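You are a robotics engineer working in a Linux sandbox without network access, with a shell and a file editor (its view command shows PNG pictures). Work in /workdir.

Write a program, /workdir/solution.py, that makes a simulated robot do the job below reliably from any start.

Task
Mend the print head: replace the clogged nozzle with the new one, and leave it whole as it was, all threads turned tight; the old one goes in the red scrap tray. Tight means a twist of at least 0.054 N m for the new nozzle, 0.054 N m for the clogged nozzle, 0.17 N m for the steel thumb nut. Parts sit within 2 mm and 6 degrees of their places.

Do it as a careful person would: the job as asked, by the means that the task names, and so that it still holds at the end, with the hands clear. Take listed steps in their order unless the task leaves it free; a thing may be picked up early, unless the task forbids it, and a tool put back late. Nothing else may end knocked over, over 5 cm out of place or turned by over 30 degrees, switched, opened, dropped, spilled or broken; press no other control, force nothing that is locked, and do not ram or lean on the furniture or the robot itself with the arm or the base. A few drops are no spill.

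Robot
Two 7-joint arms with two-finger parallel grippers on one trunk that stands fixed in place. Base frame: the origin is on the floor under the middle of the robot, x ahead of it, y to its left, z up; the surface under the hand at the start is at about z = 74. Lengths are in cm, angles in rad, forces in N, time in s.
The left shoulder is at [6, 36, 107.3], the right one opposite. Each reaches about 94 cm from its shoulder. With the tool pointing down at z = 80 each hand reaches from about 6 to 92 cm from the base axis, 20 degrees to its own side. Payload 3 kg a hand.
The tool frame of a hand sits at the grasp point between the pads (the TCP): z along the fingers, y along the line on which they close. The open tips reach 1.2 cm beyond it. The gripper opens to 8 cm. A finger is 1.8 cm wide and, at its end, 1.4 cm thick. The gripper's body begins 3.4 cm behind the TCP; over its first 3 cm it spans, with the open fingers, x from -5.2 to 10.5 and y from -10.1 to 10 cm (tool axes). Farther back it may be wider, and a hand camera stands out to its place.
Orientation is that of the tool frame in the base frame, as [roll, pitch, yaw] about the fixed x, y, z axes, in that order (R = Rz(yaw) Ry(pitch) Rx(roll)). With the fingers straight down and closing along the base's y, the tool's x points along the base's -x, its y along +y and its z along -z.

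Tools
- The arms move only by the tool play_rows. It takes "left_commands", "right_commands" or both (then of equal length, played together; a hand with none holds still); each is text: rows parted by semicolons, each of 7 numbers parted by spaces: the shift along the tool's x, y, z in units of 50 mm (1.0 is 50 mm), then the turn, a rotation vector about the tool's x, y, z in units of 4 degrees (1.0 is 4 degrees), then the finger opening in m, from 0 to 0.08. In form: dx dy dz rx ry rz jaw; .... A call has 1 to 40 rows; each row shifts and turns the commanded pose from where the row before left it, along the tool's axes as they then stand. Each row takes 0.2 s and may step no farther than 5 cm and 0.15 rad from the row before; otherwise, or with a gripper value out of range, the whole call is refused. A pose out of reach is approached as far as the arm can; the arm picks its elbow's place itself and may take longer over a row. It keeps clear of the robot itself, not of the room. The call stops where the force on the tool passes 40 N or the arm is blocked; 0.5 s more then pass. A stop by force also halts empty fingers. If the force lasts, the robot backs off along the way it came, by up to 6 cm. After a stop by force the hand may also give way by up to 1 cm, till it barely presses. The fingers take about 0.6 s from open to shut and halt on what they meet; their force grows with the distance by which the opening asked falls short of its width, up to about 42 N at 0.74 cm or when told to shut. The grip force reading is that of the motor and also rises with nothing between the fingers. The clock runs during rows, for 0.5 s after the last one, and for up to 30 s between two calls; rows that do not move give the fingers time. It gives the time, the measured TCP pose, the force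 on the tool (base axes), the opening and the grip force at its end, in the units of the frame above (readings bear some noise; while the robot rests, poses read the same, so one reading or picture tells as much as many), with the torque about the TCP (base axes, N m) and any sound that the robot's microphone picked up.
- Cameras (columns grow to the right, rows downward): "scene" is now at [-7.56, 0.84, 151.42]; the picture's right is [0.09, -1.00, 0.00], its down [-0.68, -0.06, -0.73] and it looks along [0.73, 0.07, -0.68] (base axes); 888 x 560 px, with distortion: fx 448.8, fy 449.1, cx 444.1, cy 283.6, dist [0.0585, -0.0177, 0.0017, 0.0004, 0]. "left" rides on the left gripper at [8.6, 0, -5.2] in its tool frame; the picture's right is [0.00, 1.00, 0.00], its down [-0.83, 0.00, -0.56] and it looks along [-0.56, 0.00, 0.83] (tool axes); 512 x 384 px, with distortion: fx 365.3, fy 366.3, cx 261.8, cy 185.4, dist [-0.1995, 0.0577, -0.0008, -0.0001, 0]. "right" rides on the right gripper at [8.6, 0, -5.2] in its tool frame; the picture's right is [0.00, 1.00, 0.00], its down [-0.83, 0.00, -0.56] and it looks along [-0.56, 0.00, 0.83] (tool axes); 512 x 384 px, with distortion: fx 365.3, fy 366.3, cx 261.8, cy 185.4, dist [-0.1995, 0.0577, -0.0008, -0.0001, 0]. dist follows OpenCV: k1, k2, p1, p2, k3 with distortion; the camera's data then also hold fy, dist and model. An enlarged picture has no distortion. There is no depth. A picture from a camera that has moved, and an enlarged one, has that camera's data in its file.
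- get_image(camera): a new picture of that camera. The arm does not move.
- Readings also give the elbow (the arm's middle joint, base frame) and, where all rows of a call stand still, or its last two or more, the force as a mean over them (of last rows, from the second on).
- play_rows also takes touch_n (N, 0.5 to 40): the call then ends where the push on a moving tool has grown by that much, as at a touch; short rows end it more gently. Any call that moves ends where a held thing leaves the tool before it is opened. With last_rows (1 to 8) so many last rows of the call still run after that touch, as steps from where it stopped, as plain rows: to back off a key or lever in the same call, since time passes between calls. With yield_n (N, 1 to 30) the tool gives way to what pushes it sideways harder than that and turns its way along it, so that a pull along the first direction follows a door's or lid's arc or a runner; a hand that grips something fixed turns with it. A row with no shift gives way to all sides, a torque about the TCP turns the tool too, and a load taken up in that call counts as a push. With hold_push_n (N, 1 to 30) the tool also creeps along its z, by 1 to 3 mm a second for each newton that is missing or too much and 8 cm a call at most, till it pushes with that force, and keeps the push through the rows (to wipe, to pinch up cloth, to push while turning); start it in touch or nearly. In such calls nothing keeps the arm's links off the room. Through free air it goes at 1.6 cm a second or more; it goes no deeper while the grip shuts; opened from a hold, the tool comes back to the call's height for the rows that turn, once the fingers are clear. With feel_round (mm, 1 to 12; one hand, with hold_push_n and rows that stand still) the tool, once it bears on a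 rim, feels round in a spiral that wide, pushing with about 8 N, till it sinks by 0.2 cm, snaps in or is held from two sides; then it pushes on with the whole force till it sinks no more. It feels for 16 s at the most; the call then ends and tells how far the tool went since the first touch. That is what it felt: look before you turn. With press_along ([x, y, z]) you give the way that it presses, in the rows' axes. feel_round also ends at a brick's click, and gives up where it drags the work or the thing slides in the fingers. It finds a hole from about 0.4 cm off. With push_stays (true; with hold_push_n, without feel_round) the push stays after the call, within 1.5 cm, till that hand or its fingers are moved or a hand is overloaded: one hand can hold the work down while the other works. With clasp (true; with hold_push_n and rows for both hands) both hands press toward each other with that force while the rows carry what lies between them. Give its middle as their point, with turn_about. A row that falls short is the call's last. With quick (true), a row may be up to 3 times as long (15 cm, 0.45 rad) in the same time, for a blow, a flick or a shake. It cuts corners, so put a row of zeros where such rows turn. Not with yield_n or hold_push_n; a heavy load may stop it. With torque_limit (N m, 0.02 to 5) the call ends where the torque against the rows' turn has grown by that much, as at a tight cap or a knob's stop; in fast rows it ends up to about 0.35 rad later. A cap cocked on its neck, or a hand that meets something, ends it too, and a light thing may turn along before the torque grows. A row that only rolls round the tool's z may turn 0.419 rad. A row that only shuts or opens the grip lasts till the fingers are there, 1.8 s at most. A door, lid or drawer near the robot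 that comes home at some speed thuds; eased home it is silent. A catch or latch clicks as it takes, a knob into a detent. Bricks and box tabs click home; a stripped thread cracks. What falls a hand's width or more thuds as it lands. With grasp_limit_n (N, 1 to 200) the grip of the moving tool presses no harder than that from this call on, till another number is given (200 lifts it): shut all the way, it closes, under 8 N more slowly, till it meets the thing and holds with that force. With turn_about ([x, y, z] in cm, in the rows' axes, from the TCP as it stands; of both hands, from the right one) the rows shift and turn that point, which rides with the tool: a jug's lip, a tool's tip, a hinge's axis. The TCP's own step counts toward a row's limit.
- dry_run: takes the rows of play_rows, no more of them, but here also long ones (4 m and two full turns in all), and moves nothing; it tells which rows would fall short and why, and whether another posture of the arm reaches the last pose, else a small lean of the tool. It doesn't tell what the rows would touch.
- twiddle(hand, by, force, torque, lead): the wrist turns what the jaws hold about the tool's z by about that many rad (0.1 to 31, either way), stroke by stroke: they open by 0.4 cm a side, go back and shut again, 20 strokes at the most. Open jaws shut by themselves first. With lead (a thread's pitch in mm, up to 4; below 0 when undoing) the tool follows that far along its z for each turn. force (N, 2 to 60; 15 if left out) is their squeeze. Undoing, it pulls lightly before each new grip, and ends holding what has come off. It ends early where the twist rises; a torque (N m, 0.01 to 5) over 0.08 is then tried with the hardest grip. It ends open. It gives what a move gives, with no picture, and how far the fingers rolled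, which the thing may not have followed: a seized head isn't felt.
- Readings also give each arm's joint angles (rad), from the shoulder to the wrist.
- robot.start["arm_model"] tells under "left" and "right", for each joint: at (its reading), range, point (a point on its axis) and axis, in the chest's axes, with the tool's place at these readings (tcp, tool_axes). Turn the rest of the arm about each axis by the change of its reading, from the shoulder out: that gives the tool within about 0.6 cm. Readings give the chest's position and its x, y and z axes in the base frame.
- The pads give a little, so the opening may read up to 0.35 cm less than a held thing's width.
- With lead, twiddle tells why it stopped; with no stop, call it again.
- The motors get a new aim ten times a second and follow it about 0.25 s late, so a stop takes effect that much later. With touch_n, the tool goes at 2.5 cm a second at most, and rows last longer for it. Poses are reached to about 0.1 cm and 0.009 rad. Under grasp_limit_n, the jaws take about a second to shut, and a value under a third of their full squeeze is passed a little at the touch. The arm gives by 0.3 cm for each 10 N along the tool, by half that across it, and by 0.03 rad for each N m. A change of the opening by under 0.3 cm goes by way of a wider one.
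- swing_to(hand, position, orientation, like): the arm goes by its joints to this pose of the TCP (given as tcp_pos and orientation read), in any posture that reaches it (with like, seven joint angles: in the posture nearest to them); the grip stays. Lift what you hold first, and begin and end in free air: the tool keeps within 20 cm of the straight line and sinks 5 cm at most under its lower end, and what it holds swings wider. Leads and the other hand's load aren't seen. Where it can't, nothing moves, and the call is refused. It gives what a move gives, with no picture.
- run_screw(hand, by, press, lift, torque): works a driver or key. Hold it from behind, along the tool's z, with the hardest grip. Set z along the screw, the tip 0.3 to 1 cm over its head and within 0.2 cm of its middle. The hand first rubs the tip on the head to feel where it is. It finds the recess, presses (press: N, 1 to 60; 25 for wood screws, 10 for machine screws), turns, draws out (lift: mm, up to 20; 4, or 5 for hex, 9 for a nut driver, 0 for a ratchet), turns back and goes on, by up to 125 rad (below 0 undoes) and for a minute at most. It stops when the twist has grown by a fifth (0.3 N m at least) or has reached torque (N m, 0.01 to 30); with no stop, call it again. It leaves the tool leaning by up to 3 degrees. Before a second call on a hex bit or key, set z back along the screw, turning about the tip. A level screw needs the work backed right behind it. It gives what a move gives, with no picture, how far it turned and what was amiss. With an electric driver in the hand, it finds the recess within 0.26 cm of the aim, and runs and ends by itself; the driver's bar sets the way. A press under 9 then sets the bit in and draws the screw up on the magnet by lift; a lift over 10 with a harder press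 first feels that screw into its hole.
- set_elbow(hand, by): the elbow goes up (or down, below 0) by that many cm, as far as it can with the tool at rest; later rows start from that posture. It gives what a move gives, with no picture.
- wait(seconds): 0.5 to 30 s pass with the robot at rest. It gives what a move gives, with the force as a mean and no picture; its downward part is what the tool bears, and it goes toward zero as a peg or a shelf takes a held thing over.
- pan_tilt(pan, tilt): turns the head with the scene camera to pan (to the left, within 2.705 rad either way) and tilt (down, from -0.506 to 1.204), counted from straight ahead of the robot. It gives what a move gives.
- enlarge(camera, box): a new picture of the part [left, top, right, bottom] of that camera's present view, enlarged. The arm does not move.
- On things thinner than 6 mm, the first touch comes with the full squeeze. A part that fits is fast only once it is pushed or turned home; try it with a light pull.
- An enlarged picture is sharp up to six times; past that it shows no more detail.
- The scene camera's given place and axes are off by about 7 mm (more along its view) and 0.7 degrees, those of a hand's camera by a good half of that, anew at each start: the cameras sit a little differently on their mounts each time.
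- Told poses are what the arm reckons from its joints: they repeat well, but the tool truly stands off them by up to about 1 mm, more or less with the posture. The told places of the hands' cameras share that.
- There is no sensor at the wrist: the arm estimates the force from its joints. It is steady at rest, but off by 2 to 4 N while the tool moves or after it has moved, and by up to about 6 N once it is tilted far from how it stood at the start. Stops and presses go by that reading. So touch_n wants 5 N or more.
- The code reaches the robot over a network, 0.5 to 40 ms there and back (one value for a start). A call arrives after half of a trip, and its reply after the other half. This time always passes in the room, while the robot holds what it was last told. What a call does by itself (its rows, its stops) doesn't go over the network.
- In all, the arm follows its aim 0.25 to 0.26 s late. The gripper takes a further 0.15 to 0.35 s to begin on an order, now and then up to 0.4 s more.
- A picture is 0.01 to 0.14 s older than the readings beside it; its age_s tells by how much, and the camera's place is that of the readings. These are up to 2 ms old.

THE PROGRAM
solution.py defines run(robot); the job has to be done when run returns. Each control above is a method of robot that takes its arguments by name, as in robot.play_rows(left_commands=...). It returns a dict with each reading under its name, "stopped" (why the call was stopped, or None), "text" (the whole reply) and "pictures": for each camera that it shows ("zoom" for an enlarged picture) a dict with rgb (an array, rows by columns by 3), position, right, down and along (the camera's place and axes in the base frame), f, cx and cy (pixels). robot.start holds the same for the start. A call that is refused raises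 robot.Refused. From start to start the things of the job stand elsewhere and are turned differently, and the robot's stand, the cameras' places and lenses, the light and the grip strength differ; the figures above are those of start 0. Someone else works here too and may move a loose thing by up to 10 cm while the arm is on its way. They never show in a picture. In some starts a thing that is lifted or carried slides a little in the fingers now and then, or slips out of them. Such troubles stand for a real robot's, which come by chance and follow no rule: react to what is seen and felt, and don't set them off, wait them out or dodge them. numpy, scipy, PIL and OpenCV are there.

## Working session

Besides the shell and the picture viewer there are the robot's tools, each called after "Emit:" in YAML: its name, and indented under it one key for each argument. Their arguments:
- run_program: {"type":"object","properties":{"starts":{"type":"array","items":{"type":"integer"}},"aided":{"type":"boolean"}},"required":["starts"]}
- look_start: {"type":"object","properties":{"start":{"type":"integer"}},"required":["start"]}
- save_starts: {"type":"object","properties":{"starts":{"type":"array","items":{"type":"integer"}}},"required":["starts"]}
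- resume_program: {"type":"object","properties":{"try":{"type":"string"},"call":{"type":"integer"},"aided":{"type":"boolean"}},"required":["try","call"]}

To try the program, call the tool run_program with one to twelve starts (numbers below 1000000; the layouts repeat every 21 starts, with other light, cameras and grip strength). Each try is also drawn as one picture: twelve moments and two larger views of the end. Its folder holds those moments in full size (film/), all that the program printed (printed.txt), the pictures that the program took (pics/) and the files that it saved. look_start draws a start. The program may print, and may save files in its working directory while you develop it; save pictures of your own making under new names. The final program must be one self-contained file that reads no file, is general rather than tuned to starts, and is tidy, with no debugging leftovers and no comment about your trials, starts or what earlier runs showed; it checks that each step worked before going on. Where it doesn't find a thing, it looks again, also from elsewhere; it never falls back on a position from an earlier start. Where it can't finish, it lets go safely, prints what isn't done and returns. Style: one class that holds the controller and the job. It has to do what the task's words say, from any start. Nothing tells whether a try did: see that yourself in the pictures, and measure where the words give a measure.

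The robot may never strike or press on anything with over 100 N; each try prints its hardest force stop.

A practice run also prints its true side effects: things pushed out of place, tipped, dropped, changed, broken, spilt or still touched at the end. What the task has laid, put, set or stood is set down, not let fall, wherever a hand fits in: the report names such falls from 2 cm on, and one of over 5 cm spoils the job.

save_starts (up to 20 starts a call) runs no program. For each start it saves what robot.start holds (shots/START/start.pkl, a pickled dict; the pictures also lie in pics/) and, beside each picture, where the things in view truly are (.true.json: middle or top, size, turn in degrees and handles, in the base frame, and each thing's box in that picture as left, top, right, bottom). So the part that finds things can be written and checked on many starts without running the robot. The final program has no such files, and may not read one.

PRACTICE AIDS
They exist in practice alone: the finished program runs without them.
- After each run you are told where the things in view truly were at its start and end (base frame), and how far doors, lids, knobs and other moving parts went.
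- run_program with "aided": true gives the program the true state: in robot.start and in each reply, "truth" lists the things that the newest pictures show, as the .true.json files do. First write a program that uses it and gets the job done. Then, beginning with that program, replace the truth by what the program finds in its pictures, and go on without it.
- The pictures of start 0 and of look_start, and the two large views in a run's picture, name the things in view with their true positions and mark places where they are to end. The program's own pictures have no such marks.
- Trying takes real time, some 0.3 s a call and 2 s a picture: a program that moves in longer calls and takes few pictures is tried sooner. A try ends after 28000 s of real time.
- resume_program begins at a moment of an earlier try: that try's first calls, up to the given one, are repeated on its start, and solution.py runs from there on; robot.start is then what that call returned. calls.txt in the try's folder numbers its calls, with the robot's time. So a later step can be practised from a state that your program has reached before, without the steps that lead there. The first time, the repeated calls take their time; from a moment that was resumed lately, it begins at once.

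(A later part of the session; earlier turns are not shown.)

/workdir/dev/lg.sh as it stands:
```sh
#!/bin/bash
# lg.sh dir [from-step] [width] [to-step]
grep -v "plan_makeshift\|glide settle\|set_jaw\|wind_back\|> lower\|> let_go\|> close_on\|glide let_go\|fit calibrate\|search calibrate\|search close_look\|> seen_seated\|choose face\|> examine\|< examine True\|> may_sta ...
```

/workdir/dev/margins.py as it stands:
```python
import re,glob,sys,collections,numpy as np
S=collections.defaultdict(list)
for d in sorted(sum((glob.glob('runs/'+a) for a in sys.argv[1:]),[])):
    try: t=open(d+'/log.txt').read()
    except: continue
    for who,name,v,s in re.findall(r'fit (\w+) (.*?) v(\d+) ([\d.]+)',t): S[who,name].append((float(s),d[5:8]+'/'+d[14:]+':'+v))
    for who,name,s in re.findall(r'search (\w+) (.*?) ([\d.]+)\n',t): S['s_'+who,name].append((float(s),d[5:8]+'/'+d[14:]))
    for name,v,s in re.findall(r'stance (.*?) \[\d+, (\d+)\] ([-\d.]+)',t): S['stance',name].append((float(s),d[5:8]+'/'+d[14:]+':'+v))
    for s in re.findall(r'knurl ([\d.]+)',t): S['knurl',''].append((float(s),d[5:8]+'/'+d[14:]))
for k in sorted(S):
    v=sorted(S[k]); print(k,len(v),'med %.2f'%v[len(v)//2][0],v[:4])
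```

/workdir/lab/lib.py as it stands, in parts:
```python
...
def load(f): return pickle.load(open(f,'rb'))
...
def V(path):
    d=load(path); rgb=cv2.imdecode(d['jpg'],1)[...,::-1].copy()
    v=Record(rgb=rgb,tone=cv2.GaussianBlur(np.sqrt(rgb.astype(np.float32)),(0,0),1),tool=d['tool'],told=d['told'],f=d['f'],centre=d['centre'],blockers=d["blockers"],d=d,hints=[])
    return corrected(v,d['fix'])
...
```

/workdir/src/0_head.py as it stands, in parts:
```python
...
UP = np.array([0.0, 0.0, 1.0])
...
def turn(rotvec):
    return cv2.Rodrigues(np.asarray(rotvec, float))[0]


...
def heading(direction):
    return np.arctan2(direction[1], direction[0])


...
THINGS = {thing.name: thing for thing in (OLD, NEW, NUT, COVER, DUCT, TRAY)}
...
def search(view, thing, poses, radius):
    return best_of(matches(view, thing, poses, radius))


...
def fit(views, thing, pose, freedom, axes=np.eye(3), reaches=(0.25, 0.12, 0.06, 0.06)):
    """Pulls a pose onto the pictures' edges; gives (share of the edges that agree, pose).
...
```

```bash
cd /workdir && dev/lg.sh 051_start130 8 170 | head -60
```

```text
== 8 put on the DUCT #233 t519 real 719
 choose plan_grasp 292 right [68.3 0.7 76.1] yaw 90 pitch 0 roll 10 cost 10.4 room [-0.4 0.1 3. ] spare 10.1
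 choose plan_grasp 90 right [68.3 0.6 76.6] yaw 90 pitch -5 roll 15 cost 8.9 room [-0.1 0.1 3. ] spare 12.1
 MAKESHIFT right [67.9 0.0 76.1] [152.1 10. 0. ] open 7.5 cost 0.2 [0.8 0.7 3. ]
 fit look DUCT v236 0.9 [68.4 -0.0 75.0] yaw -90 tilt 0.0 TRUE ([68.5, 0.0, 75.0], -90.0, 0)
 search verify DUCT 0.77
 < set_in False
 > park #242 t534
 choose best 2124 right [61.4 -0.1 76.0] yaw 150 pitch 10 roll -0 cost 7.6 room [3. 0.7 3. ] spare 15.0
 < park False
 > find #246 t540 DUCT
 scan DUCT v249 1 ['0.6 [61.8 -0.8 75.0] yaw -90 tilt 0.0'] TRUE ([61.8, -0.8, 75.0], -90.0, 0)
 scan DUCT v250 2 ['0.7 [61.8 -0.8 75.0] yaw -90 tilt 0.0 TRUE ([61.8, -0.8, 75.0], -90.0, 0)
 stance DUCT [252, 254] 0.9 [61.8 -0.8 75.0] yaw -90 tilt 0.0 TRUE ([61.8, -0.8, 75.0], -90.0, 0)
 choose plan_grasp 292 right [61.8 -0.0 76.0] yaw 90 pitch 0 roll 0 cost 0.0 room [2.6 0.8 3. ] spare 13.3
 choose plan_grasp 90 right [61.8 -0.0 76.0] yaw 90 pitch 0 roll 0 cost 0.0 room [2.6 0.8 3. ] spare 13.3
 fit look DUCT v257 0.9 [61.8 -0.9 75.0] yaw -91 tilt 0.0 TRUE ([61.8, -0.8, 75.0], -90.0, 0)
 search verify DUCT 0.73
 choose plan_grasp 90 right [61.8 -0.1 76.0] yaw 89 pitch 0 roll 0 cost 0.0 room [2.6 0.8 3. ] spare 13.3
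 fit look DUCT v260 0.9 [61.8 -0.7 75.0] yaw -90 tilt 0.0 TRUE ([61.8, -0.8, 75.0], -90.0, 0)
 search verify DUCT 0.77
 choose set_in 1 right [76.5 1.0 82.2 ] yaw 90 pitch -0 roll 0 cost 0.1 room [1.5 6.9 3. ] spare 1.0
 INJECT DUCT [72.8 0.7 86.4 ]
 #267 t582 travel set_in [76.48, 0.99, 86.5] F [-1.9, 1.8, 0.5] w 0.0 T -0.0 {'heard': 'thud'}
 DROPPED #268 {'DUCT': array([76.48, 0.95, 85.9])}
 < set_in False
 > find #268 t584 DUCT
 stance DUCT [271, 273] 0.0 [75.2 1.7 77.7] yaw 78 tilt 90.0 TRUE ([11.5, 19.8, 5.6], 32.0, 180)
 < examine False
 scan DUCT v289 1 ['0.3 [98.7 -5.3 75.0] yaw -100 tilt 180.0'] TRUE ([11.5, 19.8, 5.6], 32.0, 180)
 scan DUCT v290 2 ['0.3 [98.9 -5.1 75.0] yaw -90 tilt 180.0 TRUE ([11.5, 19.8, 5.6], 32.0, 180)
 stance DUCT [292, 294] 0.0 [96.0 -7.1 79.7] yaw -39 tilt 90.0 TRUE ([11.5, 19.8, 5.6], 32.0, 180)
 < examine False
Traceback (most recent call last):
 File "solution.py", line 1915, in run
 try: step()
 ~~~~^^
 File "solution.py", line 1722, in put_on
 self.find(part)
 ~~~~~~~~~^^^^^^
 File "solution.py", line 1866, in f
 r = getattr(Repair, name)(s, *a, **k)
 File "solution.py", line 1250, in find
 raise RuntimeError('the %s was not found' % thing.name)
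RuntimeError: the DUCT was not found
```

```bash
cd /workdir && python3 dev/margins.py '051*' | tail -30; grep -h "stance" runs/051_*/log.txt | cut -c1-170 | sed 's/^ *//' | sort -k2,3 | head -70
```

```text
('knurl', '') 120 med 0.80 [(0.185, '051/132'), (0.19, '051/129'), (0.22, '051/128'), (0.237, '051/135')]
('look', 'clogged nozzle') 2 med 0.77 [(0.52, '051/132:170'), (0.77, '051/132:170')]
('look', 'cooling duct') 70 med 0.95 [(0.16, '051/124:283'), (0.21, '051/135:229'), (0.27, '051/128:276'), (0.66, '051/124:308')]
('look', 'heater cover') 72 med 0.98 [(0.0, '051/129:213'), (0.0, '051/129:213'), (0.42, '051/127:233'), (0.43, '051/127:236')]
('look', 'new nozzle') 78 med 0.85 [(0.0, '051/124:158'), (0.0, '051/124:158'), (0.5, '051/131:181'), (0.59, '051/124:182')]
('look', 'scrap tray') 24 med 0.57 [(0.39, '051/133:149'), (0.4, '051/124:151'), (0.46, '051/124:151'), (0.48, '051/125:145')]
('look', 'thumb nut') 60 med 0.85 [(0.7, '051/134:251'), (0.7, '051/134:251'), (0.76, '051/129:462'), (0.77, '051/129:462')]
('s_calibrate', 'print head') 112 med 0.31 [(0.15, '051/124'), (0.15, '051/134'), (0.16, '051/131'), (0.17, '051/129')]
('s_close_look', 'clogged nozzle') 1 med 0.19 [(0.19, '051/132')]
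('s_close_look', 'cooling duct') 35 med 0.71 [(0.35, '051/124'), (0.44, '051/124'), (0.54, '051/124'), (0.61, '051/135')]
('s_close_look', 'heater cover') 36 med 0.85 [(0.0, '051/129'), (0.39, '051/127'), (0.47, '051/127'), (0.73, '051/127')]
('s_close_look', 'new nozzle') 39 med 0.49 [(0.0, '051/124'), (0.33, '051/133'), (0.35, '051/128'), (0.36, '051/124')]
('s_close_look', 'scrap tray') 12 med 0.64 [(0.44, '051/127'), (0.46, '051/135'), (0.47, '051/133'), (0.5, '051/125')]
('s_close_look', 'thumb nut') 30 med 0.51 [(0.44, '051/129'), (0.44, '051/131'), (0.45, '051/127'), (0.46, '051/127')]
('s_find_head', 'print head') 12 med 0.43 [(0.41, '051/125'), (0.41, '051/126'), (0.41, '051/127'), (0.41, '051/130')]
('s_verify', 'clogged nozzle') 1 med 0.18 [(0.18, '051/132')]
('s_verify', 'cooling duct') 35 med 0.73 [(0.35, '051/124'), (0.46, '051/124'), (0.47, '051/124'), (0.63, '051/124')]
('s_verify', 'heater cover') 35 med 0.86 [(0.38, '051/127'), (0.4, '051/127'), (0.72, '051/127'), (0.77, '051/127')]
('s_verify', 'new nozzle') 38 med 0.50 [(0.35, '051/128'), (0.36, '051/124'), (0.36, '051/133'), (0.39, '051/128')]
('s_verify', 'scrap tray') 12 med 0.60 [(0.43, '051/127'), (0.45, '051/135'), (0.47, '051/133'), (0.49, '051/125')]
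('s_verify', 'thumb nut') 30 med 0.51 [(0.44, '051/129'), (0.44, '051/129'), (0.44, '051/131'), (0.45, '051/127')]
('seen_seated', 'cooling duct') 23 med 0.96 [(0.86, '051/131:332'), (0.87, '051/126:263'), (0.87, '051/128:296'), (0.92, '051/124:351')]
('seen_seated', 'heater cover') 12 med 0.93 [(0.78, '051/125:297'), (0.87, '051/124:280'), (0.9, '051/131:310'), (0.9, '051/133:268')]
('seen_seated', 'new nozzle') 24 med 0.90 [(0.79, '051/124:259'), (0.82, '051/125:171'), (0.83, '051/127:172'), (0.84, '051/131:256')]
('seen_seated', 'thumb nut') 24 med 0.81 [(0.64, '051/128:320'), (0.71, '051/125:338'), (0.72, '051/132:328'), (0.77, '051/126:285')]
('stance', 'clogged nozzle') 1 med 0.85 [(0.85, '051/132:167')]
('stance', 'cooling duct') 10 med 0.94 [(0.0, '051/130:273'), (0.09, '051/130:294'), (0.65, '051/124:111'), (0.67, '051/124:305')]
('stance', 'heater cover') 9 med 0.91 [(-0.21, '051/131:275'), (0.6, '051/127:230'), (0.77, '051/125:272'), (0.82, '051/125:228')]
('stance', 'new nozzle') 21 med 0.84 [(0.75, '051/133:177'), (0.75, '051/133:195'), (0.79, '051/133:34'), (0.8, '051/129:35')]
('stance', 'thumb nut') 3 med 0.87 [(0.87, '051/127:349'), (0.87, '051/131:376'), (0.9, '051/131:353')]
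stance clogged nozzle [165, 167] 0.85 [77.67  9.47 74.87] yaw -179 tilt 90.0 axis [ 1.    0.01 -0.  ] TRUE ([77.8, 9.4, 74.8], 91.0, 90)
stance cooling duct [106, 108] 0.95 [68.5  -0.07 75.03] yaw -90 tilt 0.0 axis [ 0. -0.  1.] TRUE ([68.5, 0.0, 75.0], -90.0, 0)
stance cooling duct [109, 111] 0.65 [ 63.55 -11.69  74.97] yaw -204 tilt 180.0 axis [ 0. -0. -1.] TRUE ([63.5, -11.8, 75.0], -24.0, 180)
stance cooling duct [241, 243] 0.96 [63.37 -0.33 75.08] yaw -83 tilt 0.0 axis [-0.  0.  1.] TRUE ([63.3, -0.2, 75.0], -83.0, 0)
stance cooling duct [252, 254] 0.94 [61.85 -0.89 75.02] yaw -90 tilt 0.0 axis [ 0. -0.  1.] TRUE ([61.8, -0.8, 75.0], -90.0, 0)
stance cooling duct [266, 268] 0.94 [66.96  2.11 74.91] yaw -90 tilt 0.0 axis [ 0. -0.  1.] TRUE ([67.0, 2.2, 75.0], -90.0, 0)
stance cooling duct [271, 273] 0.00 [75.22  1.78 77.78] yaw 78 tilt 90.0 axis [0.2  0.98 0.  ] TRUE ([11.5, 19.8, 5.6], 32.0, 180)
stance cooling duct [292, 294] 0.09 [96.07 -7.15 79.79] yaw -39 tilt 90.0 axis [-0.77  0.64  0.  ] TRUE ([11.5, 19.8, 5.6], 32.0, 180)
stance cooling duct [303, 305] 0.67 [54.4   2.03 74.93] yaw -51 tilt 180.0 axis [ 0. -0. -1.] TRUE ([54.4, 1.9, 75.0], 129.0, 180)
stance cooling duct [327, 329] 0.94 [58.67 -4.71 74.98] yaw -41 tilt 0.0 axis [0. 0. 1.] TRUE ([58.6, -4.8, 75.0], -41.0, 0)
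stance cooling duct [454, 456] 0.92 [76.45 -4.91 81.11] yaw -90 tilt 0.0 axis [ 0. -0.  1.] TRUE ([76.5, -4.8, 81.2], -90.0, 0)
stance heater cover [117, 119] 0.91 [69.6   4.19 75.41] yaw 86 tilt 90.0 axis [-0.06 -1.    0.  ] TRUE ([69.7, 4.2, 75.3], 177.0, 90)
stance heater cover [219, 221] 0.92 [ 67.01 -27.19  75.05] yaw -90 tilt 0.0 axis [-0. -0.  1.] TRUE ([67.0, -27.1, 75.1], -80.0, 0)
stance heater cover [226, 228] 0.82 [63.72 25.69 75.38] yaw -33 tilt 90.0 axis [ 0.84 -0.55  0.  ] TRUE ([63.6, 25.5, 75.3], -123.0, 90)
stance heater cover [228, 230] 0.60 [69.56  4.22 75.74] yaw -181 tilt 109.1 axis [-0.19  0.93 -0.33] TRUE ([69.6, 3.8, 75.3], 101.0, 90)
stance heater cover [254, 256] 0.94 [66.11 11.87 75.36] yaw -160 tilt 90.0 axis [-0.94 -0.34  0.  ] TRUE ([66.2, 11.8, 75.3], 110.0, 90)
stance heater cover [270, 272] 0.77 [78.86 -4.21 75.11] yaw -90 tilt 0.0 axis [ 0. -0.  1.] TRUE ([78.9, -4.2, 75.1], -133.0, 0)
stance heater cover [273, 275] -0.21 [ 63.52 -18.81  75.99] yaw 20 tilt 90.0 axis [0.94 0.35 0.  ] TRUE ([36.0, -17.9, 75.1], -145.0, 0)
stance heater cover [281, 283] 0.97 [65.92 -1.63 75.22] yaw -90 tilt 0.0 axis [ 0. -0.  1.] TRUE ([66.0, -1.7, 75.1], -56.0, 0)
stance heater cover [285, 287] 1.00 [ 35.94 -17.95  75.22] yaw -90 tilt 0.0 axis [0. 0. 1.] TRUE ([36.0, -17.9, 75.1], -145.0, 0)
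stance new nozzle [169, 171] 0.87 [ 81.1  -14.76  75.53] yaw -241 tilt 90.0 axis [-0.49  0.87  0.  ] TRUE ([80.9, -14.8, 75.4], -151.0, 90)
stance new nozzle [173, 175] 0.83 [ 68.11 -16.82  75.41] yaw -184 tilt 90.0 axis [-1.    0.07  0.  ] TRUE ([68.1, -16.8, 75.4], -94.0, 90)
stance new nozzle [175, 177] 0.75 [81.64 19.01 74.71] yaw 11 tilt 90.0 axis [-0.98 -0.19  0.  ] TRUE ([81.7, 19.1, 74.8], 104.0, 90)
stance new nozzle [176, 179] 0.86 [ 66.93 -12.16  74.88] yaw 60 tilt 90.0 axis [-0.5  -0.87 -0.  ] TRUE ([67.0, -12.2, 74.8], 149.0, 90)
stance new nozzle [193, 195] 0.75 [87.51 20.22 74.76] yaw 10 tilt 90.0 axis [-0.98 -0.17  0.  ] TRUE ([87.5, 20.3, 74.7], 101.0, 90)
stance new nozzle [198, 200] 0.85 [ 73.54 -26.03  74.84] yaw 30 tilt 90.0 axis [-0.87 -0.5  -0.  ] TRUE ([73.3, -26.2, 74.7], -60.0, 90)
stance new nozzle [199, 201] 0.84 [ 65.08 -29.61  74.84] yaw 60 tilt 90.0 axis [-0.5  -0.87  0.  ] TRUE ([65.1, -29.5, 74.8], -30.0, 90)
stance new nozzle [200, 202] 0.81 [ 74.85 -14.94  74.78] yaw -140 tilt 90.0 axis [-0.77 -0.64  0.  ] TRUE ([74.8, -15.0, 74.7], 130.0, 90)
stance new nozzle [207, 209] 0.86 [ 77.01 -11.01  76.  ] yaw -90 tilt 0.0 axis [-0. -0.  1.] TRUE ([76.9, -10.9, 76.0], 80.0, 0)
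stance new nozzle [30, 32] 0.82 [67.39  2.53 76.03] yaw -90 tilt 0.0 axis [0. 0. 1.] TRUE ([67.5, 2.6, 76.0], 89.0, 0)
stance new nozzle [30, 32] 0.83 [75.08 -0.49 76.05] yaw -90 tilt 0.0 axis [-0. -0.  1.] TRUE ([75.1, -0.4, 76.0], -50.0, 0)
stance new nozzle [30, 32] 0.86 [ 92.22 -30.29  76.22] yaw -90 tilt 0.0 axis [ 0. -0.  1.] TRUE ([92.1, -30.4, 76.0], -131.0, 0)
stance new nozzle [30, 32] 0.87 [ 73.19 -13.86  76.1 ] yaw -90 tilt 0.0 axis [ 0. -0.  1.] TRUE ([73.1, -13.8, 76.0], 25.0, 0)
stance new nozzle [30, 32] 0.87 [66.26 17.84 76.1 ] yaw -90 tilt 0.0 axis [-0.  0.  1.] TRUE ([66.4, 17.8, 76.0], -64.0, 0)
stance new nozzle [30, 32] 0.91 [77.4  12.38 76.58] yaw -90 tilt 0.0 axis [-0. -0.  1.] TRUE ([77.3, 12.3, 76.6], -53.0, 0)
stance new nozzle [30, 32] 0.92 [ 66.44 -16.84  76.05] yaw -90 tilt 0.0 axis [ 0. -0.  1.] TRUE ([66.3, -16.8, 76.0], -162.0, 0)
stance new nozzle [31, 34] 0.84 [68.63 -8.24 76.02] yaw -90 tilt 0.0 axis [-0. -0.  1.] TRUE ([68.6, -8.3, 76.0], 176.0, 0)
stance new nozzle [32, 34] 0.79 [87.27 20.57 75.99] yaw -90 tilt 0.0 axis [0. 0. 1.] TRUE ([87.4, 20.5, 76.0], -51.0, 0)
stance new nozzle [32, 34] 0.84 [ 86.54 -19.04  76.07] yaw -90 tilt 0.0 axis [0. 0. 1.] TRUE ([86.5, -19.0, 76.0], -90.0, 0)
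stance new nozzle [33, 35] 0.80 [ 71.35 -13.9   75.89] yaw -90 tilt 0.0 axis [-0. -0.  1.] TRUE ([71.4, -13.8, 76.0], 158.0, 0)
stance new nozzle [48, 50] 0.88 [ 77.08 -10.95  75.96] yaw -90 tilt 0.0 axis [-0. -0.  1.] TRUE ([77.0, -10.9, 76.0], 80.0, 0)
stance thumb nut [347, 349] 0.87 [72.12 -4.47 75.01] yaw -90 tilt 0.0 axis [-0. -0.  1.] TRUE ([72.2, -4.6, 74.9], 16.0, 0)
stance thumb nut [351, 353] 0.90 [50.83 -7.61 74.98] yaw -90 tilt 0.0 axis [-0. -0.  1.] TRUE ([50.8, -7.5, 74.9], 18.0, 0)
stance thumb nut [374, 376] 0.87 [50.86 -7.67 74.93] yaw -90 tilt 0.0 axis [0. 0. 1.] TRUE ([50.9, -7.6, 74.9], 4.0, 0)
```

```bash
cd /workdir && for s in 124 128 131 135; do grep -h -A12 "== 3 take\|== 7 put" runs/051_start$s/log.txt | grep "choose" | cut -c1-170; grep -h -A40 "== 7 put" runs/051_start$s/log.txt | grep "choose set_in" | head -1 | cut -c1-170; done; awk 'length>120' solution.py | wc -l
```

```text
    choose pull_off 36 right [74.24 -2.03 81.52] yaw 110 pitch 0 roll 0 cost 2.11 room [0.8 6.3 3. ] spare 4.3 0.0s
    choose best 14400 right [60.48 -1.67 76.01] yaw 130 pitch 0 roll 0 cost 5.06 room [1.85 0.79 3.  ] spare 15.3 0.1s
    choose plan_grasp 9432 right [60.5  -1.64 76.02] yaw 70 pitch 0 roll 0 cost 0.02 room [1.01 0.8  3.  ] spare 15.3 0.0s
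    choose plan_grasp 270 right [60.5  -1.64 76.02] yaw 70 pitch 0 roll 0 cost 0.02 room [1.01 0.8  3.  ] spare 15.3 0.0s
    choose plan_grasp 270 right [60.6  -1.64 76.02] yaw 70 pitch 0 roll 0 cost 0.02 room [0.98 0.8  3.  ] spare 15.2 0.0s
    choose set_in 36 right [74.23 -2.   81.54] yaw 110 pitch -0 roll 0 cost 0.12 room [0.8  6.32 3.  ] spare 4.3 0.1s
    choose pull_off 36 right [76.16 -8.79 81.6 ] yaw 70 pitch 0 roll 0 cost 2.05 room [0.8 6.3 3. ] spare 5.3 0.1s
    choose best 14400 right [66.68 -0.28 76.08] yaw 90 pitch 0 roll 0 cost 5.18 room [1.33 0.78 3.  ] spare 9.4 0.1s
    choose plan_grasp 9432 right [66.66 -0.29 76.1 ] yaw 90 pitch 0 roll 0 cost 0.02 room [1.37 0.8  3.  ] spare 9.4 0.0s
    choose plan_grasp 270 right [66.66 -0.29 76.1 ] yaw 90 pitch 0 roll 0 cost 0.02 room [1.37 0.8  3.  ] spare 9.4 0.0s
    choose plan_grasp 270 right [66.76 -0.35 76.1 ] yaw 90 pitch 0 roll 0 cost 0.02 room [1.31 0.8  3.  ] spare 9.4 0.0s
    choose set_in 36 right [76.1  -8.85 81.55] yaw 90 pitch 0 roll 0 cost 0.05 room [0.8  6.25 3.  ] spare 5.3 0.0s
    choose pull_off 36 right [ 60.09 -16.3   81.52] yaw 110 pitch 0 roll 0 cost 2.12 room [0.8 6.3 3. ] spare 22.9 0.1s
    choose best 14400 right [ 46.3  -13.94  76.06] yaw 120 pitch -0 roll 0 cost 4.48 room [1.68 0.84 3.  ] spare 33.3 0.0s
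    choose plan_grasp 9432 right [ 46.22 -13.86  76.02] yaw 60 pitch 0 roll 0 cost 0.03 room [0.88 0.8  3.  ] spare 33.3 0.1s
    choose plan_grasp 270 right [ 46.22 -13.86  76.02] yaw 60 pitch 0 roll 0 cost 0.03 room [0.88 0.8  3.  ] spare 33.3 0.0s
    choose plan_grasp 270 right [ 46.14 -13.84  76.02] yaw 60 pitch 0 roll 0 cost 0.03 room [0.9 0.8 3. ] spare 33.4 0.1s
    choose set_in 36 right [ 60.06 -16.29  81.51] yaw 110 pitch -0 roll 0 cost 0.14 room [0.8  6.29 3.  ] spare 22.9 0.1s
    choose pull_off 36 left [75.99 10.9  81.54] yaw -70 pitch 0 roll 0 cost 2.05 room [0.8 6.3 3. ] spare 6.2 0.1s
    choose best 14400 left [66.47 19.4  76.04] yaw -70 pitch -0 roll 0 cost 5.32 room [2.08 0.8  3.  ] spare 17.0 0.0s
    choose plan_grasp 9432 left [66.46 19.37 76.04] yaw -70 pitch 0 roll 0 cost 0.01 room [2.08 0.8  3.  ] spare 17.0 0.0s
    choose plan_grasp 270 left [66.46 19.37 76.04] yaw -65 pitch 0 roll 0 cost 0.00 room [2.04 0.8  3.  ] spare 17.0 0.0s
    choose plan_grasp 270 left [66.41 19.37 76.04] yaw -65 pitch 0 roll 0 cost 0.00 room [2.08 0.8  3.  ] spare 17.0 0.0s
    choose set_in 36 left [76.02 10.87 81.51] yaw -70 pitch -0 roll -0 cost 0.06 room [0.8  6.27 3.  ] spare 6.1 0.0s
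41
```

```bash
cd /workdir && dev/lg.sh 051_start129 8 170 | head -60; grep -n "== 10" -A8 runs/051_start129/log.txt | cut -c1-200
```

```text
== 8 put on the DUCT #244 t521 real 712
 choose plan_grasp 292 right [63.5 5.7 75.9] yaw 90 pitch 0 roll 0 cost 0.0 room [2.7 0.8 3. ] spare 8.7
 choose plan_grasp 90 right [63.5 5.7 75.9] yaw 90 pitch 0 roll 0 cost 0.0 room [2.7 0.8 3. ] spare 8.7
 fit look DUCT v247 0.9 [63.5 5.0 74.9] yaw -90 tilt 0.0 TRUE ([63.5, 5.2, 75.0], -90.0, 0)
 search verify DUCT 0.74
 choose plan_grasp 90 right [63.5 5.8 75.9] yaw 90 pitch 0 roll 0 cost 0.0 room [2.8 0.8 3. ] spare 8.6
 fit look DUCT v250 0.9 [63.5 5.1 74.9] yaw -90 tilt 0.0 TRUE ([63.5, 5.2, 75.0], -90.0, 0)
 search verify DUCT 0.77
 choose set_in 1 right [76.4 -4.2 82.1] yaw 90 pitch -0 roll 0 cost 0.0 room [1.5 6.9 3. ] spare 3.3
 INJECT DUCT [66.3 3.6 86.3]
 #259 t543 travel set_in [69.23, 1.38, 86.3] F [0.2, -0.4, 0.3] w 0.0 T -0.0 {'heard': 'thud'}
 DROPPED #260 {'DUCT': array([69.23, 1.45, 85.7])}
 < set_in False
 > find #260 t545 DUCT
 scan DUCT v263 1 ['0.7 [66.9 2.2 74.9] yaw -90 tilt 0.0'] TRUE ([67.0, 2.2, 75.0], -90.0, 0)
 scan DUCT v264 2 ['0.7 [66.9 2.2 74.9] yaw -90 tilt 0.0 TRUE ([67.0, 2.2, 75.0], -90.0, 0)
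 stance DUCT [266, 268] 0.9 [66.9 2.1 74.9] yaw -90 tilt 0.0 TRUE ([67.0, 2.2, 75.0], -90.0, 0)
 choose plan_grasp 292 right [66.9 3.1 75.8] yaw 90 pitch 20 roll 0 cost 1.3 room [0.6 0.4 3. ] spare 3.2
 choose plan_grasp 90 right [66.9 3.1 75.8] yaw 90 pitch 25 roll 0 cost 1.2 room [0.6 0.4 3. ] spare 2.0
 fit look DUCT v271 0.9 [66.8 2.1 74.9] yaw -90 tilt 0.0 TRUE ([67.0, 2.2, 75.0], -90.0, 0)
 search verify DUCT 0.77
 choose plan_grasp 90 right [66.8 3.2 75.8] yaw 90 pitch 25 roll 0 cost 1.1 room [0.7 0.4 3. ] spare 2.1
 fit look DUCT v274 0.9 [66.9 2.1 74.9] yaw -90 tilt 0.0 TRUE ([67.0, 2.2, 75.0], -90.0, 0)
 search verify DUCT 0.76
 choose set_in 1 None
 < set_in False
 > park #280 t578
 choose best 6480 right [64.9 -17.9 75.9] yaw 90 pitch 25 roll 0 cost 7.4 room [2.5 0.4 3. ] spare 14.7
 < park True
 choose plan_grasp 292 right [64.9 -18.1 75.9] yaw 90 pitch 0 roll 0 cost 0.0 room [3. 0.8 2.7] spare 18.0
 choose plan_grasp 90 right [64.9 -18.1 75.9] yaw 90 pitch 0 roll 0 cost 0.0 room [3. 0.8 2.7] spare 18.0
 fit look DUCT v287 0.9 [64.9 -19.1 74.9] yaw -90 tilt 0.0 TRUE ([65.0, -18.9, 75.0], -90.0, 0)
 search verify DUCT 0.72
 choose plan_grasp 90 right [64.9 -18.3 75.9] yaw 90 pitch 0 roll 0 cost 0.0 room [3. 0.8 2.5] spare 18.1
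 fit look DUCT v290 0.9 [64.9 -19. 74.9] yaw -90 tilt 0.0 TRUE ([65.0, -18.9, 75.0], -90.0, 0)
 search verify DUCT 0.75
 choose set_in 1 right [76.4 -4.1 82.1] yaw 90 pitch 0 roll -0 cost 0.0 room [1.5 7.0 3. ] spare 3.3
 fit check_load DUCT v298 0.9 [76.4 -4.9 83.8] yaw -90 tilt 1.0 TRUE ([76.4, -4.9, 83.9], -90.0, 0)
 < lower 0.82
 #303 t612 press f [76.54, -4.11, 82.1] F [-0.9, -0.6, 1.6] w 5.0 T 0.0 stopped in row 2 (right hand): it sank and bears again, or is held from two sides; the commanded p
 fit seen_seated DUCT v306 0.9 [76.4 -4.9 81.1] yaw -90 tilt 1.1 TRUE ([76.5, -4.8, 81.2], -90.0, 0)
 < set_in True
== 9 put on the NUT #306 t615 real 800
 choose plan_grasp 8856 right [64.9 -4.6 75.8] yaw 40 pitch 0 roll 0 cost 0.0 room [1.4 0.7 3. ] spare 13.0
 fit look NUT v309 0.8 [64.8 -4.8 74.9 ] yaw -91 tilt 0.0 TRUE ([64.8, -4.6, 74.9], -33.0, 0)
 search verify NUT 0.46
 fit look NUT v312 0.8 [64.8 -4.6 74.9 ] yaw -91 tilt 0.0 TRUE ([64.8, -4.6, 74.9], -33.0, 0)
 search verify NUT 0.44
 choose set_in 36 right [76.0 -9.1 82.9] yaw 60 pitch -0 roll -0 cost 0.0 room [1.2 7.8 3. ] spare 5.7
 fit check_load NUT v319 0.8 [75.9 -9.1 82.9] yaw -76 tilt 1.1 TRUE ([76.0, -9.1, 83.0], -18.0, 0)
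 #324 t640 press f [75.96, -9.17, 82.9] F [-2.2, -3.8, 2.0] w 2.2 T 0.0 stopped in row 2 (right hand): it sank and bears again, or is held from two sides; the commanded p
 fit seen_seated NUT v327 0.8 [75.9 -9.1 81.9] yaw -90 tilt 0.9 TRUE ([76.0, -9.0, 82.0], -14.0, 0)
 < set_in True
 > tighten #327 t643 NUT
 fit seen_seated NUT v391 0.8 [75.9 -9.1 81.4] yaw -90 tilt 0.7 TRUE ([76.0, -9.0, 81.5], -47.0, 0)
 < tighten True
== 10 check the head #391 t770 real 917
 fit seen_seated DUCT v393 0.9 [76.4 -4.9 80.9] yaw -90 tilt 0.7 TRUE ([76.5, -4.8, 81.2], -90.0, 0)
 < seen_seated False
 > unscrew #393 t774 NUT
366:== 10 check the head #391 t770 real 917
367-    choose face 160 right [73.65 -5.16 91.54] yaw 24 pitch 0 roll 0 cost 2.00 room [ 3.   16.39  3.  ] spare 6.2 0.0s
368-  > seen_seated #392 t774 cooling duct
369-      fit seen_seated cooling duct v393 0.92 moved [ 0.01 -0.04 -0.25] [76.45 -4.97 80.91] yaw -90 tilt 0.7 TRUE ([76.5, -4.8, 81.2], -90.0, 0)
370-  < seen_seated False
371-  > unscrew #393 t774 thumb nut
372-      fit check_head print head v397 0.70 moved [-0.05  0.03  0.  ] [75.94 -4.1  78.2 ] yaw -90 tilt 0.0 TRUE None
373-  > lower #399 t778
374-  < lower -0.009999999999990905
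```

```bash
cd /workdir && python3 - <<'E'
import glob,re,collections,numpy as np
d=collections.defaultdict(list)
for f in sorted(glob.glob('runs/0[45]*_start*/log.txt')):
    if int(f[5:8])<40: continue
    step=None; last=None
    for l in open(f):
        if l.startswith('=='): step=l.split()[1]
        m=re.search(r'fit seen_seated (\w+ \w+) v\d+ ([\d.]+) moved \[([^\]]*)\].*tilt ([\d.]+) TRUE (.*)',l)
        if m:
            dz=float(m[3].split()[2]); 
            t=eval(m[5]) if m[5].strip()!='None' else None
            d[(m[1],step,t and round(t[0][2],1) if t else None)].append((dz,float(m[2]),float(m[4])))
for k,v in sorted(d.items(),key=str):
    v=np.array(v); print(k,len(v),'dz min %.2f mean %.2f max %.2f sd %.2f | share min %.2f | tilt max %.1f'%(v[:,0].min(),v[:,0].mean(),v[:,0].max(),v[:,0].std(),v[:,1].min(),v[:,2].max()))
E
```

```text
('cooling duct', '10', 75.0) 1 dz min 0.07 mean 0.07 max 0.07 sd 0.00 | share min 0.31 | tilt max 0.6
('cooling duct', '10', 81.2) 45 dz min -0.30 mean -0.05 max 0.08 sd 0.08 | share min 0.86 | tilt max 1.5
('cooling duct', '7', 81.2) 9 dz min -0.12 mean -0.02 max 0.08 sd 0.05 | share min 0.87 | tilt max 1.3
('cooling duct', '8', 81.2) 41 dz min -0.13 mean -0.04 max 0.17 sd 0.05 | share min 0.79 | tilt max 1.2
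('heater cover', '6', 80.7) 9 dz min -0.04 mean 0.01 max 0.04 sd 0.02 | share min 0.88 | tilt max 1.9
('heater cover', '7', 80.7) 43 dz min -0.15 mean 0.02 max 0.15 sd 0.06 | share min 0.76 | tilt max 1.8
('new nozzle', '5', 80.4) 9 dz min -0.07 mean 0.00 max 0.03 sd 0.03 | share min 0.88 | tilt max 0.8
('new nozzle', '5', 80.8) 10 dz min -0.09 mean 0.02 max 0.10 sd 0.04 | share min 0.73 | tilt max 0.8
('new nozzle', '6', 80.4) 46 dz min -0.12 mean 0.00 max 0.14 sd 0.05 | share min 0.46 | tilt max 1.2
('new nozzle', '6', 80.8) 46 dz min -0.19 mean 0.02 max 0.18 sd 0.07 | share min 0.71 | tilt max 1.1
('thumb nut', '10', 81.5) 3 dz min -0.08 mean -0.03 max 0.01 sd 0.04 | share min 0.73 | tilt max 1.0
('thumb nut', '10', 82.0) 3 dz min -0.09 mean -0.06 max 0.00 sd 0.04 | share min 0.80 | tilt max 0.9
('thumb nut', '8', 74.9) 1 dz min -0.01 mean -0.01 max -0.01 sd 0.00 | share min 0.24 | tilt max 0.1
('thumb nut', '8', 75.1) 1 dz min -0.05 mean -0.05 max -0.05 sd 0.00 | share min 0.34 | tilt max 0.4
('thumb nut', '8', 81.5) 8 dz min -0.08 mean -0.04 max 0.01 sd 0.03 | share min 0.74 | tilt max 1.1
('thumb nut', '8', 82.0) 8 dz min -0.15 mean -0.07 max -0.01 sd 0.04 | share min 0.76 | tilt max 0.9
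('thumb nut', '9', 75.1) 1 dz min -0.03 mean -0.03 max -0.03 sd 0.00 | share min 0.07 | tilt max 0.0
('thumb nut', '9', 81.5) 41 dz min -0.17 mean -0.04 max 0.09 sd 0.05 | share min 0.72 | tilt max 1.0
('thumb nut', '9', 82.0) 41 dz min -0.18 mean -0.04 max 0.08 sd 0.06 | share min 0.64 | tilt max 1.0
```

```bash
cd /workdir && grep -H "fit seen_seated new nozzle" runs/0[45]*_start*/log.txt | awk '$7<0.75' | cut -c1-200; grep -H "fit seen_seated cooling duct" runs/0[45]*_start*/log.txt | grep -E "\-0\.[23][0-9]?\s*\] \[" | cut -c1-200; awk 'length>120 {print FILENAME":"FNR": "$0}' src/*.py
```

```text
runs/040_start54/log.txt:      fit seen_seated new nozzle v184 0.73 moved [-0.    0.    0.05] [67.18 -9.19 80.93] yaw -45 tilt 0.2 TRUE ([67.2, -9.2, 80.8], 25.0, 0)
runs/042_start70/log.txt:      fit seen_seated new nozzle v263 0.46 moved [-0.    0.02 -0.12] [76.12 10.99 80.32] yaw -90 tilt 0.5 TRUE ([76.0, 11.0, 80.4], 135.0, 0)
runs/044_start101/log.txt:      fit seen_seated new nozzle v168 0.71 moved [-0.01 -0.01  0.16] [75.88 11.03 81.06] yaw -90 tilt 0.6 TRUE ([76.0, 11.0, 80.8], 56.0, 0)
runs/042_start70/log.txt:      fit seen_seated cooling duct v487 0.98 moved [-0.01 -0.01 -0.23] [76.38 10.3  81.  ] yaw -90 tilt 0.4 TRUE ([76.4, 10.3, 81.2], -90.0, 0)
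runs/042_start74/log.txt:      fit seen_seated cooling duct v450 0.90 moved [-0.01  0.01 -0.3 ] [76.43  5.38 80.91] yaw -90 tilt 1.1 TRUE ([76.4, 5.3, 81.2], -90.0, 0)
runs/051_start129/log.txt:      fit seen_seated cooling duct v393 0.92 moved [ 0.01 -0.04 -0.25] [76.45 -4.97 80.91] yaw -90 tilt 0.7 TRUE ([76.5, -4.8, 81.2], -90.0, 0)
src/0_head.py:245:                  name=FRAME.name, colour=ORANGE if DUCT in parts else PURPLE, size=13.0, grip=vec(0, 0, 7.3), tilts=(0,))
src/0_head.py:656:     ground = np.r_[eye[:2], place[2]] + ranges[:, None] * np.c_[np.cos(bearings), np.sin(bearings), 0 * bearings][:, None]
src/1_motion.py:65:         for station, jaw in zip(stations, np.broadcast_to(self.jaw[self.hand] if jaws is None else jaws, len(stations))):
src/1_motion.py:114:             if np.linalg.norm(position - goal[:3]) < within and angle_between(axes, self.reachable(goal)[1]) < within / 6:
src/1_motion.py:252:         self.chart = Record(view=view, bare=bare, corner=corner, field=np.float16(np.minimum(field, 3)).astype(np.float32))
src/2_see.py:30:         x, y, z = np.array([to_local(compose(pose_of(station), self.mounts[self.hand]), target) for station in stations]).T
src/2_see.py:38:         for (rank, bearing), farther, back, lean in product(enumerate(bearings), (0, 3, 6, 10), (0, 3, 6, 10, 15), (0, 20)):
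src/2_see.py:43:             options.append((0.1 * (rank + farther + back + lean / 2), self.hand, station_at(position, *angles), bearing))
src/2_see.py:64:         ways = [(grip_height(thing, spin), spin) for spin in orientations(thing, thing.tilts[:1 if upright_only else None])]
src/2_see.py:142:             score, pose = search(view, head, [spun(head, self.head, a * DEG * UP) for a in (0, -6, 6)], 3 if views else 6)
src/2_see.py:174:         share, pose = fit([view], assembly(self.mounted), self.head, (0.05, 0.05, 0, 0, 0, 0.001), reaches=(0.2, 0.1, 0.06))
src/2_see.py:210:         view = behind(self.look(self.hand, to_world(pose, thing.grip), radius + 1.5 + 0.6 * thing.size), self.bodies(thing))
src/3_job.py:62:                 options += [(abs(aside) + 4 * max(0, lift * (top - floor < 3)) + abs(np.sin(2 * (yaw - heading(pose[1][:, 2]))))
src/3_job.py:80:         return [(1.5 * abs(wrap(yaw - aligned)) if part is DUCT else 0.1 * abs(self.unwound(self.hand, point, yaw)[0] - now),
src/3_job.py:81:                  self.hand, station_at(point - attitude(yaw, pitch, roll) @ centre, yaw, pitch, roll), None) for yaw in yaws]
src/3_job.py:169:         gaps = np.min([distance(thing.solids, to_local(pose, spots)) for thing, pose in self.bodies()], 0) - part.size / 2
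src/3_job.py:202:             grasp = self.plan_grasp(part, on_its_side(part, compose(pose_of(plan.station), self.held.pose), self.head[0][2]))
src/3_job.py:348:             plan = self.held and self.choose(self.seatings(thread + 0.5 * (part is NEW), YAWS), self.obstacles(part.opening))
src/3_job.py:427:         """Whether a part that has slipped may stay where it is: the clogged nozzle in the tray, others low outside it."""
```

```bash
cd /workdir && grep -B14 -A3 "fit seen_seated new nozzle v263" runs/042_start70/log.txt | cut -c1-190; python3 - <<'E'
import pickle,cv2,sys
sys.path.insert(0,'/workdir')
class U(pickle.Unpickler):
    def find_class(s,m,n):
        try: return super().find_class(m,n)
        except Exception: return type(n,(),{})
w=U(open('runs/042_start70/view_263.pkl','rb')).load()
cv2.imwrite('tmp/m.png',cv2.imdecode(w['jpg'],1))
E
```

```text
  < lower -0.03999999999999204
      fit tighten new nozzle v246 0.74 moved [-0.08  0.14  0.  ] [76.04 11.12 80.44] yaw -90 tilt 0.0 TRUE ([76.0, 11.0, 80.5], -111.0, 0)
      knurl 0.049 -172
      fit tighten new nozzle v249 0.63 moved [-0.03  0.15  0.  ] [76.09 11.13 80.44] yaw -90 tilt 0.0 TRUE ([76.0, 11.0, 80.5], 56.0, 0)
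      knurl 0.056 19
      fit tighten new nozzle v252 0.75 moved [-0.16  0.11  0.  ] [75.96 11.08 80.44] yaw -90 tilt 0.0 TRUE ([76.0, 11.0, 80.4], -137.0, 0)
      knurl 0.053 -172
      fit tighten new nozzle v255 0.73 moved [-0.19 -0.04  0.  ] [75.93 10.93 80.44] yaw -90 tilt 0.0 TRUE ([76.0, 11.0, 80.4], 135.0, 0)
      knurl 0.065 73
      fit tighten new nozzle v258 0.73 moved [-0.19  0.13  0.  ] [75.93 11.11 80.44] yaw -90 tilt 0.0 TRUE ([76.0, 11.0, 80.4], 135.0, 0)
      knurl 0.067 64
      fit tighten new nozzle v261 0.73 moved [-0.14  0.08  0.  ] [75.98 11.05 80.44] yaw -90 tilt 0.0 TRUE ([76.0, 11.0, 80.4], 135.0, 0)
      knurl 0.067 69
  > seen_seated #262 t562 new nozzle
      fit seen_seated new nozzle v263 0.46 moved [-0.    0.02 -0.12] [76.12 10.99 80.32] yaw -90 tilt 0.5 TRUE ([76.0, 11.0, 80.4], 135.0, 0)
  < seen_seated False
  < tighten False
  > unscrew #263 t562 new nozzle
```

```bash
cd /workdir && ls lab dev && cat lab/t9.py | head -50; cat dev/ed.py
```

```text
dev:
base.py
build.py
e1.py
e10.py
e11.py
e12.py
e13.py
e2.py
e3.py
e4.py
e5.py
e6.py
e7.py
e8.py
e9.py
ed.py
hook.py
lg.sh
margins.py
x1.py
x_cal.py

lab:
b1.pkl
b2.pkl
b_new.pkl
b_tray.pkl
bundle.py
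cal0.py
col.py
hist.py
lib.py
t1.py
t10.py
t11.py
t12.py
t13.py
t14.py
t15.py
t16.py
t17.py
t18.py
t19.py
t2.py
t20.py
t21.py
t22.py
t23.py
t24.py
t3.py
t30.py
t31.py
t32.py
t33.py
t34.py
t35.py
t36.py
t37.py
t38.py
t39.py
t4.py
t40.py
t5.py
t6.py
t7.py
t8.py
t9.py
tri.py
vis.py
exec(open('/workdir/lab/lib.py').read())
ims=[]
for a in sys.argv[1:]:
    run,n=a.split(':'); run=glob.glob('runs/0*'+run.replace('/','_start'))[-1]
    v=V(f'{run}/view_{n}.pkl'); ims.append(cv2.resize(np.ascontiguousarray(v.rgb[...,::-1]),(480,int(480*v.rgb.shape[0]/v.rgb.shape[1])),interpolation=cv2.INTER_AREA))
sheet(ims,3)
import re
class F:
    def __init__(s,n): s.n='/workdir/src/'+n; s.t=open(s.n).read()
    def rep(s,a,b,count=1):
        assert a in s.t,('missing',a[:70]); assert count!=1 or s.t.count(a)==1,('many',a[:70]); s.t=s.t.replace(a,b); return s
    def fn(s,name,new):
        """replace a whole def"""
        m=re.search(r'^( *)def %s\('%name,s.t,re.M); assert m,name
        ind=m.group(1); e=re.search(r'\n\n+(?= {0,%d}\S)'%len(ind),s.t[m.end():])
        end=m.end()+e.start() if e else len(s.t.rstrip('\n'))
        s.t=s.t[:m.start()]+new.strip('\n')+s.t[end:]; return s
    def save(s): open(s.n,'w').write(s.t)
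```

```bash
cd /workdir && cat lab/lib.py; cat > lab/t41.py <<'E'
exec(open('/workdir/lab/lib.py').read())
import re,collections
d=collections.defaultdict(list)
for f in sorted(glob.glob('runs/0[45]*_start*/log.txt')):
    if int(f[5:8])<42: continue
    run=f[:-8]
    for l in open(f):
        m=re.search(r'fit seen_seated (\w+ \w+) v(\d+) ([\d.]+) .*TRUE (.*)',l)
        if not m: continue
        try:
            thing,pose,res,a,k,vp,bl=load(f'{run}/fit_{m[2]}_{m[1].split()[0]}.pkl')
        except Exception as e: print(e); continue
        v=V(f'{run}/view_{m[2]}.pkl'); v.pose=vp; v.blockers=bl; part=THINGS[m[1]]
        t=eval(m[4]); ax=turn(heading(pose[0]-vp[0])*UP); row=[]
        for fr in ((0.02,0.02,0.2,0.02,0.02,0),(0.03,0.1,0.2,0.02,0.02,0),(0.05,0.1,0.2,0.02,0.02,0)):
            sh,seen=fit([v],part,pose,fr,ax); row+=[sh,seen[0][2]-pose[0][2]]
        d[m[1],t and t[0][2]>79].append(row)
for k,v in d.items():
    v=np.array(v); print(k,len(v)); print('  min',v.min(0).round(2),'\n  max',v.max(0).round(2),'\n  sd ',v.std(0).round(3))
E
```

```text
import pickle,time,sys
exec(open('/workdir/src/0_head.py').read())
np.set_printoptions(precision=2,suppress=True,linewidth=160)
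def load(f): return pickle.load(open(f,'rb'))
def draw(v,thing,pose,im=None,s=2,col=(0,255,0),step=.12):
    if im is None: im=cv2.resize(np.ascontiguousarray(v.rgb[...,::-1]),None,fx=s,fy=s,interpolation=cv2.INTER_CUBIC)
    P,T=visible_edges(v,thing,pose,step)
    for u in project(v,to_world(pose,P)):
        if np.abs(u).max()<5000: cv2.circle(im,tuple(np.round(((u+.5)*s-.5)*16).astype(int)),12,col,-1,cv2.LINE_AA,4)
    return im
def sheet(ims,cols,out='/workdir/tmp/m.png'):
    h=max(i.shape[0] for i in ims); w=max(i.shape[1] for i in ims)
    W=np.zeros((h*((len(ims)+cols-1)//cols),w*cols,3),np.uint8)
    for k,i in enumerate(ims): W[k//cols*h:k//cols*h+i.shape[0],k%cols*w:k%cols*w+i.shape[1]]=i
    cv2.imwrite(out,W)
def tr(T,n):
    for t in T:
        if n in t['name'] and ('centre' in t or 'top' in t): return t
import glob
def V(path):
    d=load(path); rgb=cv2.imdecode(d['jpg'],1)[...,::-1].copy()
    v=Record(rgb=rgb,tone=cv2.GaussianBlur(np.sqrt(rgb.astype(np.float32)),(0,0),1),tool=d['tool'],told=d['told'],f=d['f'],centre=d['centre'],blockers=d["blockers"],d=d,hints=[])
    return corrected(v,d['fix'])
def job(run,step):
    g=globals()
    if 'Repair' not in g: exec(''.join(open(f).read() for f in sorted(glob.glob('/workdir/src/[1-9]_*.py'))),g)
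    n,st=load(f'/workdir/runs/{run}/state_{step}.pkl'); j=Repair.__new__(Repair); vars(j).update(st); j.mounted=[THINGS[k] for k in j.mounted]
    j.now={'chest position':[0,0,107.3]}
    return j
def chartim(j,x0=55,x1=115,y0=-55,y1=45,s=10):
    X,Y=np.meshgrid(np.arange(x1,x0,-1/s),np.arange(y1,y0,-1/s),indexing='ij')
    h=j.heights(np.c_[X.ravel(),Y.ravel(),0*X.ravel()]).reshape(X.shape)
    im=cv2.applyColorMap(np.uint8(np.clip(h*16,0,255)),cv2.COLORMAP_TURBO)
    return im,lambda p:(int((y1-p[1])*s),int((x1-p[0])*s))
```

```bash
cd /workdir && time python3 lab/t41.py 2>&1 | tail -30
```

```text
('new nozzle', True) 92
  min [ 0.46 -0.19  0.74 -0.17  0.75 -0.16] 
  max [0.99 0.18 0.98 0.16 0.98 0.17] 
  sd  [0.07 0.06 0.05 0.06 0.05 0.05]
('heater cover', True) 43
  min [ 0.75 -0.15  0.75 -0.13  0.81 -0.11] 
  max [0.98 0.16 0.98 0.15 1.   0.26] 
  sd  [0.06 0.06 0.06 0.06 0.04 0.06]
('cooling duct', True) 86
  min [ 0.79 -0.31  0.85 -0.29  0.85 -0.22] 
  max [0.99 0.18 0.99 0.18 0.99 0.18] 
  sd  [0.04 0.07 0.04 0.06 0.03 0.06]
('thumb nut', True) 88
  min [ 0.64 -0.18  0.64 -0.19  0.65 -0.18] 
  max [0.9  0.09 0.91 0.09 0.91 0.1 ] 
  sd  [0.05 0.05 0.04 0.05 0.04 0.05]
('thumb nut', False) 1
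  min [ 0.07 -0.04  0.09 -0.04  0.09 -0.03] 
  max [ 0.07 -0.04  0.09 -0.04  0.09 -0.03] 
  sd  [0. 0. 0. 0. 0. 0.]
('cooling duct', False) 1
  min [0.31 0.07 0.32 0.06 0.31 0.05] 
  max [0.31 0.07 0.32 0.06 0.31 0.05] 
  sd  [0. 0. 0. 0. 0. 0.]
real	0m53.081s
user	0m51.787s
sys	0m1.109s
```

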